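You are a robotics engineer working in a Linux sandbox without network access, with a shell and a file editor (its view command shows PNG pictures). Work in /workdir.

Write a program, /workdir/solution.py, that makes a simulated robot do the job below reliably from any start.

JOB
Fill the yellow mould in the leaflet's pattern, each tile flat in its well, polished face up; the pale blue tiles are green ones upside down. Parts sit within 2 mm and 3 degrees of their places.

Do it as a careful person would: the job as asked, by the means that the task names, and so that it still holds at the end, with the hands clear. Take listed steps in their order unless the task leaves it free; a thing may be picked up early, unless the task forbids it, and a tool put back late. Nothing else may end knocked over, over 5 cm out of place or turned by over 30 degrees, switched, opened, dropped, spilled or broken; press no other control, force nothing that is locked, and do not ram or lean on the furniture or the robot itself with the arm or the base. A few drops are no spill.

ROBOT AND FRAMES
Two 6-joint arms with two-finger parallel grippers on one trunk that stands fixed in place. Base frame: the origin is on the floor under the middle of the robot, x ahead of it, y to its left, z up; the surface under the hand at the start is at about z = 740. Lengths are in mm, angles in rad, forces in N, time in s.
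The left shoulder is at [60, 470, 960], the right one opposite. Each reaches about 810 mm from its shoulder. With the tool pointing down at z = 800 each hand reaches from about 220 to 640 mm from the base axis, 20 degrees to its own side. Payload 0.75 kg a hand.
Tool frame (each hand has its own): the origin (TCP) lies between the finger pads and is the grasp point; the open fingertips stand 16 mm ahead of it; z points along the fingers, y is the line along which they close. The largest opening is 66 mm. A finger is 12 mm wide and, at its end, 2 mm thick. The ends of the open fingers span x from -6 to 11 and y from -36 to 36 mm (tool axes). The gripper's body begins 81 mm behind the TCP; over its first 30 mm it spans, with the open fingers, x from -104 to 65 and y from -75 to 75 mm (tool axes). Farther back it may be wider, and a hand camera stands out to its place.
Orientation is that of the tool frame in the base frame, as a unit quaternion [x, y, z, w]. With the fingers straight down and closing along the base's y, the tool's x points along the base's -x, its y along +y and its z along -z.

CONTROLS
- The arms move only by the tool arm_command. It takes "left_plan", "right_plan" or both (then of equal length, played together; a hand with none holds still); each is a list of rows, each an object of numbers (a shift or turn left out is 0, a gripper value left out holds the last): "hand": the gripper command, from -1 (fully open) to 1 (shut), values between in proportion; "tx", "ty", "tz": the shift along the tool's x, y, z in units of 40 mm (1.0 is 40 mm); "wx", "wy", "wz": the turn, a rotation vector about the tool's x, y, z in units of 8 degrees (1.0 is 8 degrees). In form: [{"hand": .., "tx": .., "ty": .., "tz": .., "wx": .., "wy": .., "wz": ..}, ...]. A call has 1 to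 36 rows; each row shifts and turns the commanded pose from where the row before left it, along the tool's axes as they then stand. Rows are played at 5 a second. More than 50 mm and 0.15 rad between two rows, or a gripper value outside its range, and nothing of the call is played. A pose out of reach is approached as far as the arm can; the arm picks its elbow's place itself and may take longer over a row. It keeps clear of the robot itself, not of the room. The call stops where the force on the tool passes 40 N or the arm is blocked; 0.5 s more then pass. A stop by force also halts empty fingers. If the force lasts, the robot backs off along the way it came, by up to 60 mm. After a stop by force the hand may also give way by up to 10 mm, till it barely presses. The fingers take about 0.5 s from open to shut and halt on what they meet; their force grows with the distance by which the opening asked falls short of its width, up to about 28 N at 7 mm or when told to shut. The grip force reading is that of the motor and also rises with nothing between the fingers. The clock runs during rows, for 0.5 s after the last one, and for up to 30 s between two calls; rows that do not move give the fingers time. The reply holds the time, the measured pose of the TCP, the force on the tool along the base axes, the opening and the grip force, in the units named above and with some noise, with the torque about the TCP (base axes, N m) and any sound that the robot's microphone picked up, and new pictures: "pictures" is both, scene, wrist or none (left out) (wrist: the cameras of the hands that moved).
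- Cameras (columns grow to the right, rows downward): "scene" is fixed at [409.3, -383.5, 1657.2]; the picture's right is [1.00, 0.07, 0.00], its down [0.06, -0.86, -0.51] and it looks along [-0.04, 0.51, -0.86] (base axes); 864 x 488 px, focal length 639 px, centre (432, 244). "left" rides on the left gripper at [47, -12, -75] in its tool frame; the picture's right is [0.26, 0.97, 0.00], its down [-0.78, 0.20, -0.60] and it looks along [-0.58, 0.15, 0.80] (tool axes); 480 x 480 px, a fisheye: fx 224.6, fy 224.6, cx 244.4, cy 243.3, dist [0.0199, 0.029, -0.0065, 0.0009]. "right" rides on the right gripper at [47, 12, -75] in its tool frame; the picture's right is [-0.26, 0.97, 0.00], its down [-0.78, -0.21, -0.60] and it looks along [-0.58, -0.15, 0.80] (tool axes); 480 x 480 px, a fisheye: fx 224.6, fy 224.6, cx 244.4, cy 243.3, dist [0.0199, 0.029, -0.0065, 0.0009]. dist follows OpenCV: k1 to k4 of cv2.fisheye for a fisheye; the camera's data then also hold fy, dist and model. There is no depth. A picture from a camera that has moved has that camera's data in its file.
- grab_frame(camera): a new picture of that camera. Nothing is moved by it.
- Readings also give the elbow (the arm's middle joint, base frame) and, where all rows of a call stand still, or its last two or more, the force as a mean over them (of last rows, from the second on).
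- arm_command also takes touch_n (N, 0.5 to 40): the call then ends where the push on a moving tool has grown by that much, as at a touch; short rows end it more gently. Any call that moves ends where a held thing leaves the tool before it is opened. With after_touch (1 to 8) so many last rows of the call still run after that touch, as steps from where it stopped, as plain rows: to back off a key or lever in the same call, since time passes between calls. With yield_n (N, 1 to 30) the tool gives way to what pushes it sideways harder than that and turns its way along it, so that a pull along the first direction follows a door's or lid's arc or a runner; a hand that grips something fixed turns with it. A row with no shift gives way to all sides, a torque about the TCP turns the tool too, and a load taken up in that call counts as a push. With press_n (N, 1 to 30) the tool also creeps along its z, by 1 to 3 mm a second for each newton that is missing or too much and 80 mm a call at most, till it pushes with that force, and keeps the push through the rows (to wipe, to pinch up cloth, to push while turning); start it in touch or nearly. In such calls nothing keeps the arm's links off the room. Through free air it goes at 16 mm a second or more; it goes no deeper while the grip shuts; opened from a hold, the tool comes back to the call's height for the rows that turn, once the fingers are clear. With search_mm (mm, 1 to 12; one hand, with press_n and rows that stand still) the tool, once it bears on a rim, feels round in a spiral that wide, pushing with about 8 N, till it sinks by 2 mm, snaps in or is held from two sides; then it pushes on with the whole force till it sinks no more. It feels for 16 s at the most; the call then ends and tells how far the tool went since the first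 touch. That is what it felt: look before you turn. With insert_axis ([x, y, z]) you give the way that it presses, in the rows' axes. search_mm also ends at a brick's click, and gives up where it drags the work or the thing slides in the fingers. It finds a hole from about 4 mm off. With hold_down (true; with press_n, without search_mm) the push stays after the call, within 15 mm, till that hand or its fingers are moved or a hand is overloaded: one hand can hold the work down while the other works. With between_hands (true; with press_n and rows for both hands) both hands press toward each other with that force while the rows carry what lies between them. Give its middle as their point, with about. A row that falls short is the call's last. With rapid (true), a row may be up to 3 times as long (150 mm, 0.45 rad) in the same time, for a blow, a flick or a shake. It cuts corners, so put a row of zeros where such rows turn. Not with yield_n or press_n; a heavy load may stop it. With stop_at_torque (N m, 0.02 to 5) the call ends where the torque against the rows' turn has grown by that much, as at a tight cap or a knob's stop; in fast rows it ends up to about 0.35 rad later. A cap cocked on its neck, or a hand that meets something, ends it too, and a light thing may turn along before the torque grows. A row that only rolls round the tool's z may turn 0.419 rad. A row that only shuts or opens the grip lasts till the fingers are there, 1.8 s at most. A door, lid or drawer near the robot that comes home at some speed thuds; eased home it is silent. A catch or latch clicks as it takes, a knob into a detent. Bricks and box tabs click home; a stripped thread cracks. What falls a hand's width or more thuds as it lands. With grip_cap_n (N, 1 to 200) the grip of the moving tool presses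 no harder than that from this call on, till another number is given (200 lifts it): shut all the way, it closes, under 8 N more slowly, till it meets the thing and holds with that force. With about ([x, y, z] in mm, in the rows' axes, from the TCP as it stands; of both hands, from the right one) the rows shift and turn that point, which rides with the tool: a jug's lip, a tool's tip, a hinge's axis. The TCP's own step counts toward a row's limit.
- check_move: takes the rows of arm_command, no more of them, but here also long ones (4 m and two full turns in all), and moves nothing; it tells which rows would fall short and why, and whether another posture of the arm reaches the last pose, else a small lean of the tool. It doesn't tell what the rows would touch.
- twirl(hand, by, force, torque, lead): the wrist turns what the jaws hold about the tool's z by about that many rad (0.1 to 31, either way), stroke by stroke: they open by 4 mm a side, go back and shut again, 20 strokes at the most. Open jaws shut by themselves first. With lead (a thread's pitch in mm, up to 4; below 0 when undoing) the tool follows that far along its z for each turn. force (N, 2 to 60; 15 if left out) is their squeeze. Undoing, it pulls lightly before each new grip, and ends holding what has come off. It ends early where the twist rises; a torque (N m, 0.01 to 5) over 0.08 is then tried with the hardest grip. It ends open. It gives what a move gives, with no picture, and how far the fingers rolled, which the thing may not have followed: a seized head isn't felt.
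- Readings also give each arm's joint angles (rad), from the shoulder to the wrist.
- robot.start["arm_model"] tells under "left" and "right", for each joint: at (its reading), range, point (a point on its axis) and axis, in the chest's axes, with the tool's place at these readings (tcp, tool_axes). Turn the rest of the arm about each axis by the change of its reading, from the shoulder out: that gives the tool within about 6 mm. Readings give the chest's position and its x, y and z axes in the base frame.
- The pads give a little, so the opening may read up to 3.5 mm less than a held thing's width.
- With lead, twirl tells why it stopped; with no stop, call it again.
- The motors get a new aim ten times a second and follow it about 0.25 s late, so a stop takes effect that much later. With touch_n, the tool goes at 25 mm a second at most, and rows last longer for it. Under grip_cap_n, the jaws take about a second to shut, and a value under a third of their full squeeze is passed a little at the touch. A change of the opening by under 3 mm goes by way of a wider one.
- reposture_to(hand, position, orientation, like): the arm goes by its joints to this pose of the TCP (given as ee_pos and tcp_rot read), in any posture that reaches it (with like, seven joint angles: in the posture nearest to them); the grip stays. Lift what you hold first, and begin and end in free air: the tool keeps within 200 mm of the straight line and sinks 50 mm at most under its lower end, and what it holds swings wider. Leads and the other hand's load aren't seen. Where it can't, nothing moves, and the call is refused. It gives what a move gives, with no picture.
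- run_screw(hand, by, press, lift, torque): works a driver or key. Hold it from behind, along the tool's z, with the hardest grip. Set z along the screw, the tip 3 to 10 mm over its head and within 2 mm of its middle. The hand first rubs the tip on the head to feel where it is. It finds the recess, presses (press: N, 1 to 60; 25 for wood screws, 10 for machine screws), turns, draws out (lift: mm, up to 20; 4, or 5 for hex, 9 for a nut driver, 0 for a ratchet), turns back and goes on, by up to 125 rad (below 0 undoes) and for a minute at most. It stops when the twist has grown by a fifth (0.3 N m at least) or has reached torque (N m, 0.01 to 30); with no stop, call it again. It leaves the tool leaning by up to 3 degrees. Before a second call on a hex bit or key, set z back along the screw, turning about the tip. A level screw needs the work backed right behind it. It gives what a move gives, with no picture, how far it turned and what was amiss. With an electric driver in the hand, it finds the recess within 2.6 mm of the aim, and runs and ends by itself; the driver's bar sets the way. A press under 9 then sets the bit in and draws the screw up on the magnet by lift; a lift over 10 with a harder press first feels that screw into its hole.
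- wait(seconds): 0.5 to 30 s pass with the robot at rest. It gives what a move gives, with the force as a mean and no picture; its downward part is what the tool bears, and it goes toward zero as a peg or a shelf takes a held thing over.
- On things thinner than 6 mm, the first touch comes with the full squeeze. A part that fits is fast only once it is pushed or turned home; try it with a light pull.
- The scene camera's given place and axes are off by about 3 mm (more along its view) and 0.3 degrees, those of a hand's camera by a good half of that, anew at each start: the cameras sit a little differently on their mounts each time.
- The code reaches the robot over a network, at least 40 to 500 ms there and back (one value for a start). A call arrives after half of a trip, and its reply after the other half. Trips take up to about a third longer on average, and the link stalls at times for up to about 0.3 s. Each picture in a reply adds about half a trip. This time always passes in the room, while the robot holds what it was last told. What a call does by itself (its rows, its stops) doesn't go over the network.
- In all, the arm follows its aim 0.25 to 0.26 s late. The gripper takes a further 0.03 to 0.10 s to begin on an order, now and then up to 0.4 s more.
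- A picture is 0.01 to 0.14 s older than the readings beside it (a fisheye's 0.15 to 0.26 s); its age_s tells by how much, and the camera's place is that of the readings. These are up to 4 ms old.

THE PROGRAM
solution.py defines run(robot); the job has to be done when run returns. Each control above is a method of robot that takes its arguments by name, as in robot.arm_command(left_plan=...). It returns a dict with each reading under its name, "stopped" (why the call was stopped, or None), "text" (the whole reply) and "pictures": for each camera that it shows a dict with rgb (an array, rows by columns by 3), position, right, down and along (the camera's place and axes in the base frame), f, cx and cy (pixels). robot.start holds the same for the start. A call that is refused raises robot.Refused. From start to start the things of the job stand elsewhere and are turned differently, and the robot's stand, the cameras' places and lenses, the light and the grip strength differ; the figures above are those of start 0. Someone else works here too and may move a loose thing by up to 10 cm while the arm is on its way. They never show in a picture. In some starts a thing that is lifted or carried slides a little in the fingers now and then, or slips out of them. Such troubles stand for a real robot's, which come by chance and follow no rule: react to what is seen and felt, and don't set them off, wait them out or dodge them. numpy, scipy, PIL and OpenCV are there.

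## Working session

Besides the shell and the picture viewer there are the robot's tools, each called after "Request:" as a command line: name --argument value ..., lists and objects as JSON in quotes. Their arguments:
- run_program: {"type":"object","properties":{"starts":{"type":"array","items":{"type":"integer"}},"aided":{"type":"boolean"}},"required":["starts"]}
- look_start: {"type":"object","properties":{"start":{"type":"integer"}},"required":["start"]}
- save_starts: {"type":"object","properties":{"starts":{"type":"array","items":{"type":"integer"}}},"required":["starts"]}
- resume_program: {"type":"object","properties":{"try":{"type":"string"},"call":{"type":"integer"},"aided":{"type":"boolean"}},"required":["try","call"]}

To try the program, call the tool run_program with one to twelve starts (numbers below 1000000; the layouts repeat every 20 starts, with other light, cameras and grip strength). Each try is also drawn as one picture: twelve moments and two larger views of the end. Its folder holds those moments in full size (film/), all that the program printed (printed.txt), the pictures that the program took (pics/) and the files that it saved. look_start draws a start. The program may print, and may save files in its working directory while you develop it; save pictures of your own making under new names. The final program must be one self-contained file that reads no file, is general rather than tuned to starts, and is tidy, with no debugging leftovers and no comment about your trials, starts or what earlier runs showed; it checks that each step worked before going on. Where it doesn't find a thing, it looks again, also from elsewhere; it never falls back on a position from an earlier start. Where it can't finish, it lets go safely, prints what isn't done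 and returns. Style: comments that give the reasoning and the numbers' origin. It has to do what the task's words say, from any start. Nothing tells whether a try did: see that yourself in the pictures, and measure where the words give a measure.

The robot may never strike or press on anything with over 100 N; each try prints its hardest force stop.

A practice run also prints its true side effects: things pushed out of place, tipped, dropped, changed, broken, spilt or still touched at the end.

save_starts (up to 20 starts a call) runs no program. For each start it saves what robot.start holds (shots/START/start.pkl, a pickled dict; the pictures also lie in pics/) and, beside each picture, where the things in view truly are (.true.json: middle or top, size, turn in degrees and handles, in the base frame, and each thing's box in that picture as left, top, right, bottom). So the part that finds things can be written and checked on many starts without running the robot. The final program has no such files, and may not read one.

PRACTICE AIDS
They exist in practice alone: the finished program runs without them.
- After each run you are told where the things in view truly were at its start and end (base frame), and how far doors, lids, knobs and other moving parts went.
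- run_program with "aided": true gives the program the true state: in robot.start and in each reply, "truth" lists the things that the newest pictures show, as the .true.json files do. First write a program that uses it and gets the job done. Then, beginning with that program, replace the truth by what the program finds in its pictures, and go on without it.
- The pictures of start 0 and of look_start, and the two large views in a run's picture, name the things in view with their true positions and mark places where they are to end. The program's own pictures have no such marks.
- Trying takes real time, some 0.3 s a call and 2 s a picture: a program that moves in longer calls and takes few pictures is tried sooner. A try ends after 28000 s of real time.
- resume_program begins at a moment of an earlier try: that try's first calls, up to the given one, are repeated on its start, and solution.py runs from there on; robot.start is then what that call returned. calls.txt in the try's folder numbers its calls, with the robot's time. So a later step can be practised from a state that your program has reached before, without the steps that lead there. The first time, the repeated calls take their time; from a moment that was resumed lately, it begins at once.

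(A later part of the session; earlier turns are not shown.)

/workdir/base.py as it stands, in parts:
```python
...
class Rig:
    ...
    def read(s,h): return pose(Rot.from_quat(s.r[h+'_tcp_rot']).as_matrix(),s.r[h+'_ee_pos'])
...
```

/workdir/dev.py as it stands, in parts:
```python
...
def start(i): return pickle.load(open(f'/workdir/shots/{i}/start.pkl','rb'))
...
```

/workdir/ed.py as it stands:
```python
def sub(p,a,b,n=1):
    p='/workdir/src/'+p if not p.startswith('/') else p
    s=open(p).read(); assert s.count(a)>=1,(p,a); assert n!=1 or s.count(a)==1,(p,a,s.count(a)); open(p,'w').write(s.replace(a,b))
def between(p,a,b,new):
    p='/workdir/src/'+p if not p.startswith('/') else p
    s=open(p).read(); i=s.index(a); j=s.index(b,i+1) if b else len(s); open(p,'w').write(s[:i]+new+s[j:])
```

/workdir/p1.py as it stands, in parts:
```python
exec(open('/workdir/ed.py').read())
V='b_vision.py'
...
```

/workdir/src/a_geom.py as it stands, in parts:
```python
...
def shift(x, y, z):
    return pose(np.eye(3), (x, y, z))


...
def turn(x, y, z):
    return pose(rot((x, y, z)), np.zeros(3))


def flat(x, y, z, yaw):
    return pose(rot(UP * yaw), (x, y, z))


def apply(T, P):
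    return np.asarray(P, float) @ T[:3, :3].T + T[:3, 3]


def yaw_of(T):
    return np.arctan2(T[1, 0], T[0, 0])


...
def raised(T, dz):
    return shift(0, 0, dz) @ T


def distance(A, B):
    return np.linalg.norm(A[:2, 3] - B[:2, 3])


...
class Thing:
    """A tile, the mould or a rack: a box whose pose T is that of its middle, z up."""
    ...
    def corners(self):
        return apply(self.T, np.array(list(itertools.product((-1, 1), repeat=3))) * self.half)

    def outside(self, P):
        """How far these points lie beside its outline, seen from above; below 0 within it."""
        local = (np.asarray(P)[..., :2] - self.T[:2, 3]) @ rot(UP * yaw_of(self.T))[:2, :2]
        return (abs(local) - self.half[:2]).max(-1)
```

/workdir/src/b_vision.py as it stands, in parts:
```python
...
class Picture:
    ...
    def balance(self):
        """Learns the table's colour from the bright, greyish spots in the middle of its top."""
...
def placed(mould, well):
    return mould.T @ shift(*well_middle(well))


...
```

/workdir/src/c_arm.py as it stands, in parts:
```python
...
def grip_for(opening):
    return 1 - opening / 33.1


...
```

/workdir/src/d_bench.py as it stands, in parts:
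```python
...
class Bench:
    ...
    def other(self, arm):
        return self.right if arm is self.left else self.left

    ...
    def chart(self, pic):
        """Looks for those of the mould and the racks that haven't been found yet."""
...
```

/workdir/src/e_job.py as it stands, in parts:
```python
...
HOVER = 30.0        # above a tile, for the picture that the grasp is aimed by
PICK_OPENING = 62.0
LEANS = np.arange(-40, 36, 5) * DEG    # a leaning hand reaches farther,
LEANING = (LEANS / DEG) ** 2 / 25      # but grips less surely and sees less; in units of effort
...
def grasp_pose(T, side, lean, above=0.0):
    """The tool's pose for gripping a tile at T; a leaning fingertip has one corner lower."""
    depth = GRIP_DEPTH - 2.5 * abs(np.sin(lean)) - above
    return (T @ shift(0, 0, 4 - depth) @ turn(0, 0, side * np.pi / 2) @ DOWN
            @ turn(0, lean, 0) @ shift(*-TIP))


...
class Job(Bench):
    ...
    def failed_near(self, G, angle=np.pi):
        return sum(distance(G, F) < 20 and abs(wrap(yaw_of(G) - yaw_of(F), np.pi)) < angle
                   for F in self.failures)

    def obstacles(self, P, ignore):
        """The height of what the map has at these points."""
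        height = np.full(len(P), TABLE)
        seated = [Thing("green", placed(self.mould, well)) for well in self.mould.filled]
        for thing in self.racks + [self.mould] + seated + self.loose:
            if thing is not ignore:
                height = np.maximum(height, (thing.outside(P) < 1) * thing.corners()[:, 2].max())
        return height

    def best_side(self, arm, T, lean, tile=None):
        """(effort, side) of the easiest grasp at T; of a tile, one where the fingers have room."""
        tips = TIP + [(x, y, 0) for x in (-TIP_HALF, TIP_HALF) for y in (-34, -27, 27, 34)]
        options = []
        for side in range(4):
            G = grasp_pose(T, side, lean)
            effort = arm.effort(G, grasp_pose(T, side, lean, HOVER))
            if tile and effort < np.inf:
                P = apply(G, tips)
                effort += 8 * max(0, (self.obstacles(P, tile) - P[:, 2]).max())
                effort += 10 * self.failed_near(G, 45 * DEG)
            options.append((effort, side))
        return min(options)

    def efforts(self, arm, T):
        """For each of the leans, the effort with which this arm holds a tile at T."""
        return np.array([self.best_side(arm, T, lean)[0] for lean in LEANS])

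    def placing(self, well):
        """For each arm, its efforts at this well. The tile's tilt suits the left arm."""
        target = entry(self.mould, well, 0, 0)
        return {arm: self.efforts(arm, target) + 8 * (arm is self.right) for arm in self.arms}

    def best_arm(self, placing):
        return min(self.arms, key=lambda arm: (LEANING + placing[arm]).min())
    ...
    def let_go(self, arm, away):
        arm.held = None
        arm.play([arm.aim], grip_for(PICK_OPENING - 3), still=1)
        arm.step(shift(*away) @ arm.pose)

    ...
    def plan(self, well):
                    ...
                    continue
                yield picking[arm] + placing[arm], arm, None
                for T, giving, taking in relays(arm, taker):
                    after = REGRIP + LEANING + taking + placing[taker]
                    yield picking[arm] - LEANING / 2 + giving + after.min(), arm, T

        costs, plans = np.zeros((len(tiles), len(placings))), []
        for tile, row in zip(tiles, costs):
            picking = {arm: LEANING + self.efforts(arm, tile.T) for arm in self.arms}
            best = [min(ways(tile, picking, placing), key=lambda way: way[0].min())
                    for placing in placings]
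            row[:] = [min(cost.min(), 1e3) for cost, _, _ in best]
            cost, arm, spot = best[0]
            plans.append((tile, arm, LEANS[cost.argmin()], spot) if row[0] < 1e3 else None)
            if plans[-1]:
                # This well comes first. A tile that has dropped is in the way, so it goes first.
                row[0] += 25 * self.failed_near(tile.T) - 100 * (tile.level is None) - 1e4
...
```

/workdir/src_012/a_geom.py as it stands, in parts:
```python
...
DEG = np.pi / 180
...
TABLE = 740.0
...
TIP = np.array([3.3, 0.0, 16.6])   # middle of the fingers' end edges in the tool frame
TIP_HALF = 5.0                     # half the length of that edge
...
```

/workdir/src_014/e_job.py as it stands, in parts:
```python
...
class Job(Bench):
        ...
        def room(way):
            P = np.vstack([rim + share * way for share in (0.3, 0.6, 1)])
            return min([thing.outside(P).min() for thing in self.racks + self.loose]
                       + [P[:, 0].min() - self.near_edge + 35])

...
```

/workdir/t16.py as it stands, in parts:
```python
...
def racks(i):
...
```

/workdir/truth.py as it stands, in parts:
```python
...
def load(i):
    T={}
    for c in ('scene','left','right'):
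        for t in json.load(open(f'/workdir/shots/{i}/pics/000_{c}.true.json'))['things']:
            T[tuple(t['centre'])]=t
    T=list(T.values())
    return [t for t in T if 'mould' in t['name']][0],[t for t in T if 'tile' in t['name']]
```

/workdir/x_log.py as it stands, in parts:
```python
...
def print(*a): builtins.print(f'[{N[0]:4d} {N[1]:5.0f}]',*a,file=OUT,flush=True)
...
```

```bash
cd /workdir && python3 - <<'E'
exec(open('/workdir/ed.py').read())
f='e_job.py'
between(f,"    def best_side(","    def placing(",'''    def best_side(self, arm, T, lean, tile=None):
        """(effort, side) of the easiest grasp at T; of a tile, one where the fingers have room.

        Sides count quarter turns. A far tile may be taken askew, so that the hand leans straight
        toward the shoulder; the fingers turn it square as they shut.
        """
        tips = TIP + [(x, y, 0) for x in (-TIP_HALF, TIP_HALF) for y in (-35, -27, 27, 35)]
        skews = (0, -0.2, 0.2) if tile and lean < -30 * DEG else (0,)
        options = []
        for side, skew in itertools.product(range(4), skews):
            G = grasp_pose(T, side + skew, lean)
            effort = arm.effort(G, G @ turn(0, -lean, 0) @ shift(0, 0, -HOVER) @ turn(0, lean, 0))
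            if tile and effort < np.inf:
                P = apply(G, tips)
                effort += 8 * max(0, (self.obstacles(P, tile) - P[:, 2]).max())
                effort += 10 * self.failed_near(G, 45 * DEG) + 50 * abs(skew)
            options.append((effort, side + skew))
        return min(options)

    def efforts(self, arm, T, tile=None):
        """For each of the leans, the effort with which this arm holds a tile at T."""
        return np.array([self.best_side(arm, T, lean, tile)[0] for lean in LEANS])

''')
sub(f,"effort = arm.effort(G, G @ turn(0, -lean, 0) @ shift(0, 0, -HOVER) @ turn(0, lean, 0))","effort = arm.effort(G, raised(G, HOVER))")
sub(f,"LEANING + self.efforts(arm, tile.T) for","LEANING + self.efforts(arm, tile.T, tile) for")
sub(f,"np.arange(-40, 36, 5)","np.arange(-45, 36, 5)")
sub(f,"PICK_OPENING = 62.0","PICK_OPENING, RELEASE_OPENING = 64.0, 59.0")
sub(f,"grip_for(PICK_OPENING - 3)","grip_for(RELEASE_OPENING)")
between(f,"    def obstacles(","    def best_side(",'''    def obstacles(self, P, tile):
        """The height of what the map has at these points beside a tile."""
        seated = [Thing("green", placed(self.mould, well)) for well in self.mould.filled]
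        near = [other for other in seated + self.loose if 0 < distance(other.T, tile.T) < 80]
        heights = [(thing.outside(P) < 1) * thing.corners()[:, 2].max()
                   for thing in self.racks + [self.mould] + near]
        return np.maximum(np.max(heights, axis=0), TABLE)

''')
E
cat > t60.py <<'E'
exec(open('/workdir/dev.py').read())
class R: pass
r=R(); r.start=start(13); j=Job(r); m,ts=load(13); print([t['centre'][:2] for t in ts if t['centre'][0]>560])
pic=Picture(r.start['pictures']['scene']); pic.balance(); j.chart(pic)
for x in (571,591,601,611,621,631):
    t=Thing('red',flat(x,-15,760,yaw_of(j.racks[0].T if j.racks[0].T[1,3]<0 else j.racks[1].T))); t0=time.time()
    print(x,round(yaw_of(t.T)/DEG),[(round(l/DEG),*np.round(j.best_side(j.right,t.T,l,t),1).tolist()) for l in LEANS if j.best_side(j.right,t.T,l,t)[0]<np.inf],round(time.time()-t0,2))
E
python3 t60.py
```

```text
[[636.0, 441.0], [566.0, 535.0], [581.0, -15.0], [645.0, 527.0]]
571 4 [(-45, 11.9, 0.2), (-40, 11.4, 0.2), (-35, 11.2, 0.2)] 0.15
591 4 [(-45, 11.7, 0.2), (-40, 16.8, 0.2), (-35, 33.9, 0.2)] 0.08
601 4 [(-45, 16.3, 0.2), (-40, 28.2, 0.2)] 0.07
611 4 [(-45, 26.6, 0.2), (-40, 41.4, 0.2)] 0.07
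621 4 [(-45, 38.5, 0.2)] 0.05
631 4 [] 0.03
```

```bash
cd /workdir && ls && wc -l src/*.py && cat src/a_geom.py && cat src/c_arm.py
```

```text
base.py
build.py
dev.py
e1.py
e2.py
e3.py
e4.py
e5.py
e6.py
e7.py
e8.py
e9.py
ed.py
kin0.py
lg.sh
mont.py
o1.txt
o2.txt
p1.py
pics
pl.py
racks.pkl
runs
rv.py
shots
sm.py
solution.py
sq.py
src
src_012
src_014
src_016
start0
t1.py
t10.py
t11.py
t12.py
t13.py
t14.py
t15.py
t16.py
t17.py
t18.py
t19.py
t2.py
t20.py
t21.py
t22.py
t23.py
t24.py
t25.py
t26.py
t27.py
t28.py
t29.py
t3.py
t30.py
t31.py
t32.py
t33.py
t34.py
t35.py
t36.py
t37.py
t38.py
t39.py
t4.py
t40.py
t41.py
t42.py
t43.py
t44.py
t45.py
t46.py
t47.py
t48.py
t49.py
t5.py
t50.py
t51.py
t52.py
t53.py
t54.py
t55.py
t56.py
t57.py
t58.py
t59.py
t6.py
t60.py
t61.py
t62.py
t63.py
t7.py
t8.py
t9.py
truth.py
v
vis0.py
vs.py
x_log.py
  135 src/a_geom.py
  412 src/b_vision.py
  250 src/c_arm.py
  271 src/d_bench.py
  536 src/e_job.py
 1604 total
import copy
import functools
import itertools
from collections import Counter
from contextlib import suppress

import cv2
import numpy as np
from scipy.ndimage import gaussian_filter1d, maximum_filter1d, minimum_filter1d
from scipy.optimize import linear_sum_assignment
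from scipy.signal import argrelmax
from scipy.spatial.transform import Rotation

DEG = np.pi / 180
UP = np.array([0.0, 0.0, 1.0])

# Sizes in mm, measured in close hand-camera pictures. Heights are above the floor.
TABLE = 740.0
HALF = {"tile": np.array([24.0, 24.0, 4.0]),
        "mould": np.array([110.0, 110.0, 4.0]),
        "rack": np.array([161.0, 85.5, 3.0])}
PITCH = 51.0                 # from well to well; a well is 49.5 wide
RIM_INSIDE = 101.2           # from the mould's middle to the inside of its rim
RIB_TOP = TABLE + 7.4
WELL_FLOOR = TABLE + 3.0
RAIL_TOP = TABLE + 16.0
BEVEL = 0.5                  # radius of a tile's edges
SLOTS = [(x, y) for x in (-120, -40, 40, 120) for y in (-44, 44)]   # tile places on a rack
TIP = np.array([3.3, 0.0, 16.6])   # middle of the fingers' end edges in the tool frame
TIP_HALF = 5.0                     # half the length of that edge


# ---------------------------------------------------------------- geometry

def pose(R, p):
    T = np.eye(4)
    T[:3, :3], T[:3, 3] = R, p
    return T


def shift(x, y, z):
    return pose(np.eye(3), (x, y, z))


def inv(T):
    return pose(T[:3, :3].T, -T[:3, :3].T @ T[:3, 3])


def rot(v):
    return cv2.Rodrigues(np.asarray(v, float))[0]


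def rotvec(R):
    return Rotation.from_matrix(R).as_rotvec()


def turn(x, y, z):
    return pose(rot((x, y, z)), np.zeros(3))


def flat(x, y, z, yaw):
    return pose(rot(UP * yaw), (x, y, z))


def apply(T, P):
    return np.asarray(P, float) @ T[:3, :3].T + T[:3, 3]


def yaw_of(T):
    return np.arctan2(T[1, 0], T[0, 0])


def tilt_of(T):
    return np.arccos(np.clip(T[2, 2], -1, 1))


def wrap(angle, period=2 * np.pi):
    return (angle + period / 2) % period - period / 2


def difference(A, B):
    """The shift and the turn (base axes) that take pose B to pose A."""
    return np.r_[A[:3, 3] - B[:3, 3], rotvec(A[:3, :3] @ B[:3, :3].T)]


def moved(T, d):
    """The inverse of difference: T shifted and turned about its own origin."""
    return pose(rot(d[3:]) @ T[:3, :3], T[:3, 3] + d[:3])


def raised(T, dz):
    return shift(0, 0, dz) @ T


def distance(A, B):
    return np.linalg.norm(A[:2, 3] - B[:2, 3])


def unit(v):
    return v / (np.linalg.norm(v, axis=-1, keepdims=True) + 1e-12)


def orthonormal(columns):
    u, _, vt = np.linalg.svd(np.array(columns, float).T)
    return u @ vt


def squared(T, like):
    """T turned about its own z by the quarter turns that bring it nearest to the pose like."""
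    off = yaw_of(inv(like) @ T)
    return T @ turn(0, 0, wrap(off, np.pi / 2) - off)


class Trouble(Exception):
    """Something isn't as expected: the step is given up and the table is looked over again."""


class Thing:
    """A tile, the mould or a rack: a box whose pose T is that of its middle, z up."""

    def __init__(self, colour, T):
        self.colour, self.T = colour, T       # of a tile, the colour of its upper face
        self.kind = colour if colour in HALF else "tile"
        self.half = HALF[self.kind]
        self.level = T[2, 3]                  # height of its middle if it lies flat, else None
        self.filled = {}                      # the mould's wells that hold a tile
        self.doubtful = set()                 # those of them in which it may not lie flat

    def corners(self):
        return apply(self.T, np.array(list(itertools.product((-1, 1), repeat=3))) * self.half)

    def outside(self, P):
        """How far these points lie beside its outline, seen from above; below 0 within it."""
        local = (np.asarray(P)[..., :2] - self.T[:2, 3]) @ rot(UP * yaw_of(self.T))[:2, :2]
        return (abs(local) - self.half[:2]).max(-1)


# ---------------------------------------------------------------- arms

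# Link lengths from the arm model. Its third joint is fixed; the others are waist, shoulder,
# elbow, forearm roll, wrist pitch and wrist roll.
JOINTS = [0, 1, 3, 4, 5, 6]
UPPER_ARM = np.array([59.55, 0.0, 300.0])
FOREARM, HAND = 300.0, 199.75
DOWN = np.diag([-1.0, 1.0, -1.0, 1.0])   # fingers down, closing along y
OPEN, SHUT = -1.0, 1.0

# Friction: a joint stays this far (rad) behind its command, whichever way it runs.
FRICTION = np.array([4.8, 12.2, 7.0, 1.2, 1.0, 3.0]) * 1e-3

SAG = np.array([1.5] * 3 + [0.5 * DEG] * 3)   # how much the true pose strays from place to place
MAX_STRETCH = 594.0   # leaves 12 mm of the straight arm's length for corrections
JOINT_ROOM = np.array([0.15, 0.04, 0.15, 0.15, 0.15, 0.15])   # to the ends of their ranges
# The gripper's body and the outside of its open fingers in the tool frame, and the robot's own
# platform in front of the table. The robot bends any move that would bring them together.
BODY = np.array(list(itertools.product((-104, 65), (-75, 75), (-81, -111))), float)
FINGERS = np.array([(x, side * y, z) for x in (-15, 15) for side in (-1, 1)
                    for y, z in np.linspace((36, 16), (75, -72), 6)])
PLATFORM_FRONT, PLATFORM_TOP = 170.0, 833.0


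def clear_of_platform(T):
    x, _, z = apply(T, np.vstack([BODY, FINGERS])).T
    return np.all((x > PLATFORM_FRONT + 12) | (z > PLATFORM_TOP + 12))


def grip_for(opening):
    return 1 - opening / 33.1


class Arm:
    """One arm with its camera. Poses are true ones: the reading plus what pictures have shown."""

    def __init__(self, robot, name):
        self.robot, self.name = robot, name
        model = robot.start["arm_model"][name]
        self.shoulder = np.add(model["point"][1], robot.start["chest position"])
        self.side = np.sign(self.shoulder[1])
        self.sign = np.where([1, 0, 0, 1, 0, 1], np.sign(model["axis"][0][2]), 1)
        self.limits = np.array(model["range"])[JOINTS]
        self.fixes, self.model, self.latest = [], None, None
        self.held = self.grasp = None      # the tile in the fingers, and its pose in the tool frame
        self.grip = OPEN
        self.read(robot.start)
        self.aim = self.bias = None        # the joints as commanded; what that lately had to add
        self.restart()
        pic = Picture(robot.start["pictures"][name])
        tool = pose(orthonormal(model["tool_axes"]), self.reading[:3, 3])
        self.mount, _ = fit_mount(pic, inv(tool) @ pic.T, self.opening)
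        self.table = pic.table

    def read(self, reply):
        self.reply = reply
        self.q = self.sign * np.array(reply[self.name + "_joint angles"])[JOINTS]
        self.reading = pose(Rotation.from_quat(reply[self.name + "_tcp_rot"]).as_matrix(),
                            reply[self.name + "_ee_pos"])
        self.opening = reply[self.name + "_gripper_width"]

    def forward(self, q):
        """The tool's pose at these joint angles, and its change with each of them."""
        links = (0 * UP, UPPER_ARM, FOREARM * UP, 0 * UP, 0 * UP, HAND * UP)
        R, p, axes, points = np.eye(3), self.shoulder, [], []
        for angle, axis, link in zip(q, np.eye(3)[[2, 1, 1, 2, 1, 2]], links):
            axes.append(R @ axis)
            points.append(p)
            R = R @ rot(axis * angle)
            p = p + R @ link
        return pose(R, p), np.c_[np.cross(axes, p - np.array(points)), axes].T

    def stretch(self, T):
        """Distance from the shoulder to the wrist; 606 mm is the straight arm."""
        return np.linalg.norm(T[:3, 3] - HAND * T[:3, 2] - self.shoulder)

    def drawn_in(self, T, margin):
        """T moved toward the shoulder as far as it takes to keep this margin of reach."""
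        while self.stretch(T) > MAX_STRETCH - margin:
            T = shift(*5 * unit(self.shoulder[:2] - T[:2, 3]), 0) @ T
        return T

    def solutions(self, T):
        """The joint angles for a pose, with the wrist bent one way and the other."""
        wrist = T[:3, 3] - HAND * T[:3, 2] - self.shoulder
        upper, crank = np.linalg.norm(UPPER_ARM), np.arctan2(UPPER_ARM[0], UPPER_ARM[2])
        cosine = (wrist @ wrist - upper ** 2 - FOREARM ** 2) / (2 * upper * FOREARM)
        bend = np.arccos(np.clip(cosine, -1, 0.995))
        waist = np.arctan2(wrist[1], wrist[0])
        lift = np.arctan2(np.hypot(*wrist[:2]), wrist[2]) - crank - np.arctan2(
            FOREARM * np.sin(bend), upper + FOREARM * np.cos(bend))
        M = rot((0, -lift - crank - bend, 0)) @ rot(-UP * waist) @ T[:3, :3]
        return [np.array([waist, lift, crank + bend, np.arctan2(s * M[1, 2], s * M[0, 2]),
                          s * np.arccos(np.clip(M[2, 2], -1, 1)),
                          np.arctan2(s * M[2, 1], -s * M[2, 0])]) for s in (1, -1)]

    def inverse(self, T, near):
        return min((near + wrap(q - near) for q in self.solutions(T)),
                   key=lambda q: abs(q - near).sum())

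    def room(self, q):
        """How far each joint is from the nearer end of its range."""
        return np.minimum(q - self.limits[:, 0], self.limits[:, 1] - q)

    # The true pose differs from the reading by offsets in the joints and in the tool's mounting,
    # and by some sag. A Gaussian process over the fixes that pictures gave predicts it.

    def offset_terms(self, q):
        T, J = self.forward(q)
        tool = np.kron(np.eye(2), T[:3, :3]) * ([3.0] * 3 + [2.5 * DEG] * 3)
        return np.c_[J * 0.8 * DEG, tool]

    @staticmethod
    def likeness(a, b):
        return np.exp(-((a - b) ** 2 * (3, 3, 3, 1, 1, 0.3)).sum(-1))

    def note_fix(self, T, noise):
        """Takes in a true pose of the tool, whose six parts are known to within noise."""
        offset = difference(T, self.reading)
        self.fixes = [fix for fix in self.fixes
                      if self.likeness(fix[0], self.q) < 0.95 or np.any(fix[3] < noise)]
        self.fixes.append((self.q, self.offset_terms(self.q), offset, noise))
        qs, terms, offsets, noises = (np.array(part) for part in zip(*self.fixes))
        terms = np.vstack(terms)
        K = terms @ terms.T + np.kron(self.likeness(qs[:, None], qs), np.diag(SAG ** 2))
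        weights = np.linalg.solve(K + np.diag(noises.ravel() ** 2), offsets.ravel())
        self.model = qs, weights.reshape(-1, 6) * SAG ** 2, terms.T @ weights
        self.latest = self.q, np.zeros(6)
        self.latest = self.q, offset - self.offset(self.q)   # near this fix, it holds exactly

    def offset(self, q):
        if not self.fixes:
            return np.zeros(6)
        qs, sags, sizes = self.model
        return (self.offset_terms(q) @ sizes + self.likeness(qs, q) @ sags
                + self.likeness(self.latest[0], q) * self.latest[1])

    @property
    def pose(self):
        return moved(self.reading, self.offset(self.q))

    def joints_for(self, T, near):
        """The joint readings at which the tool truly has this pose."""
        for _ in range(2):
            near = self.inverse(moved(T, -self.offset(near)), near)
        return near

    def play(self, aims, grip=None, still=2):
        """Moves the command through these joint angles, in rows of at most 45 mm and 0.14 rad."""
        rows, last = [], self.aim
        self.grip = self.grip if grip is None else grip
        for aim in aims:
            for n in itertools.count(1):
                poses = [self.forward(q)[0] for q in np.linspace(last, aim, n + 1)]
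                steps = [np.r_[S[:3, 3] / 40, rotvec(S[:3, :3]) / (8 * DEG)]
                         for S in (inv(A) @ B for A, B in zip(poses, poses[1:]))]
                if all(np.linalg.norm(s[:3]) < 1.2 and np.linalg.norm(s[3:]) < 1.05 for s in steps):
                    break
            rows += steps
            last = aim
        rows = [dict(zip(("tx", "ty", "tz", "wx", "wy", "wz"), map(float, step)), hand=self.grip)
                for step in rows + [np.zeros(6)] * still]
        for first in range(0, len(rows), 36):
            self.read(self.robot.arm_command(**{self.name + "_plan": rows[first:first + 36]}))
            if self.reply["stopped"]:
                self.restart()
                raise Trouble(self.reply["stopped"])
        self.aim = last

    def restart(self):
        """After a move that the robot cut short or bent, its command is where the arm hangs from."""
        self.aim, self.bias = self.q + self.droop(self.q), np.zeros(6)

    @staticmethod
    def droop(q):
        """What the command has to add for the arm's weight: it grows with the level reaches."""
        elbow = UPPER_ARM[2] * np.sin(q[1]) + UPPER_ARM[0] * np.cos(q[1])
        forearm = FOREARM * np.sin(q[1] + q[2])
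        return -1e-3 * np.array([0, 0.066 * elbow + 0.022 * forearm, 0.03 * forearm, 0, 0, 0])

    def follow(self, path, grip=None, learn=0.3):
        """Takes the joints along a path, commanding ahead of it by their friction and droop."""
        ways = [np.sign(q - last) * (abs(q - last) > 0.0012) for last, q in zip([self.q] + path, path)]
        self.play([q + self.droop(q) + self.bias + way * FRICTION for q, way in zip(path, ways)], grip)
        self.bias = np.clip(self.bias + learn * (path[-1] - self.q), -0.022, 0.022)

    def step(self, T, grip=None):
        """A short, straight move."""
        self.follow([self.joints_for(T, self.q)], grip)

    def settle(self, T, within, axes, tries=4):
        """Steps to T until it is within so many mm along these three axes, and so many degrees."""
        for _ in range(tries):
            self.step(T)
            miss = difference(T, self.pose)
            if np.all(np.r_[abs(miss[:3] @ axes), np.linalg.norm(miss[3:]) / DEG] < within):
                break

    def posture(self, T):
        """The joint angles that give this true pose with room to spare, or None."""
        if self.stretch(T) > MAX_STRETCH + 25 or apply(T, BODY)[:, 2].min() < RAIL_TOP + 23:
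            return None
        q = wrap(self.joints_for(T, self.solutions(T)[0]))
        read = self.forward(q)[0]
        roomy = np.all(self.room(q) > JOINT_ROOM) and q[4] > 0.25   # a straight wrist swings wildly
        clear = clear_of_platform(T) and clear_of_platform(read)
        return q if roomy and clear and self.stretch(read) < MAX_STRETCH else None

    def effort(self, *poses):
        """A measure of how awkward these poses are; infinite if one is out of reach."""
        postures = [self.posture(T) for T in poses]
        if any(q is None for q in postures):
            return np.inf
        # Low over the table the shoulder's range ends the reach: 0.1 rad of it are worth 20 mm,
        # by which a thing may turn out to lie off its place on the map.
        return max(abs(q[5]) + abs(q[3]) + 5 * max(0, 0.9 - q[2])
                   + 300 * max(0, JOINT_ROOM[1] + 0.1 - self.room(q)[1]) for q in postures)

    def travel(self, T, height, grip=None):
        """Up to the height, across in a straight line while the joints turn evenly, and down."""
        start, goal = self.pose, self.posture(T)
        if goal is None:
            raise Trouble("out of reach")
        first = self.joints_for(raised(start, max(0, height - start[2, 3])), self.q)
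        final = self.joints_for(raised(T, max(0, height - T[2, 3])), goal)
        a, b = self.forward(first)[0][:3, 3], self.forward(final)[0][:3, 3]
        n = int(max(np.linalg.norm(b - a) / 42, abs(final - first).max() / 0.12)) + 1
        path = [first] if start[2, 3] < height - 2 else []
        for share in np.linspace(0, 1, n + 1)[1:]:
            q = first + share * (final - first)
            for _ in range(4):      # waist, shoulder and elbow bring the tool onto the line
                now, J = self.forward(q)
                miss = a + share * (b - a) - now[:3, 3]
                J = J[:3, :3]
                q[:3] += np.linalg.solve(J.T @ J + 900 * np.eye(3), J.T @ miss)
            path.append(q)
        path += [goal] if T[2, 3] < height - 2 else []
        self.follow(path, grip, 0.6)
        for _ in range(2):
            if abs(goal - self.q).max() > 0.05:     # more than friction and droop explain
                self.restart()
                self.follow([goal])

    def look(self):
        pic = Picture(self.robot.grab_frame(camera=self.name)["pictures"][self.name])
        pic.T, pic.table = self.pose @ self.mount, self.table
        pic.hide_gripper(self.mount, self.opening)
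        return pic
```

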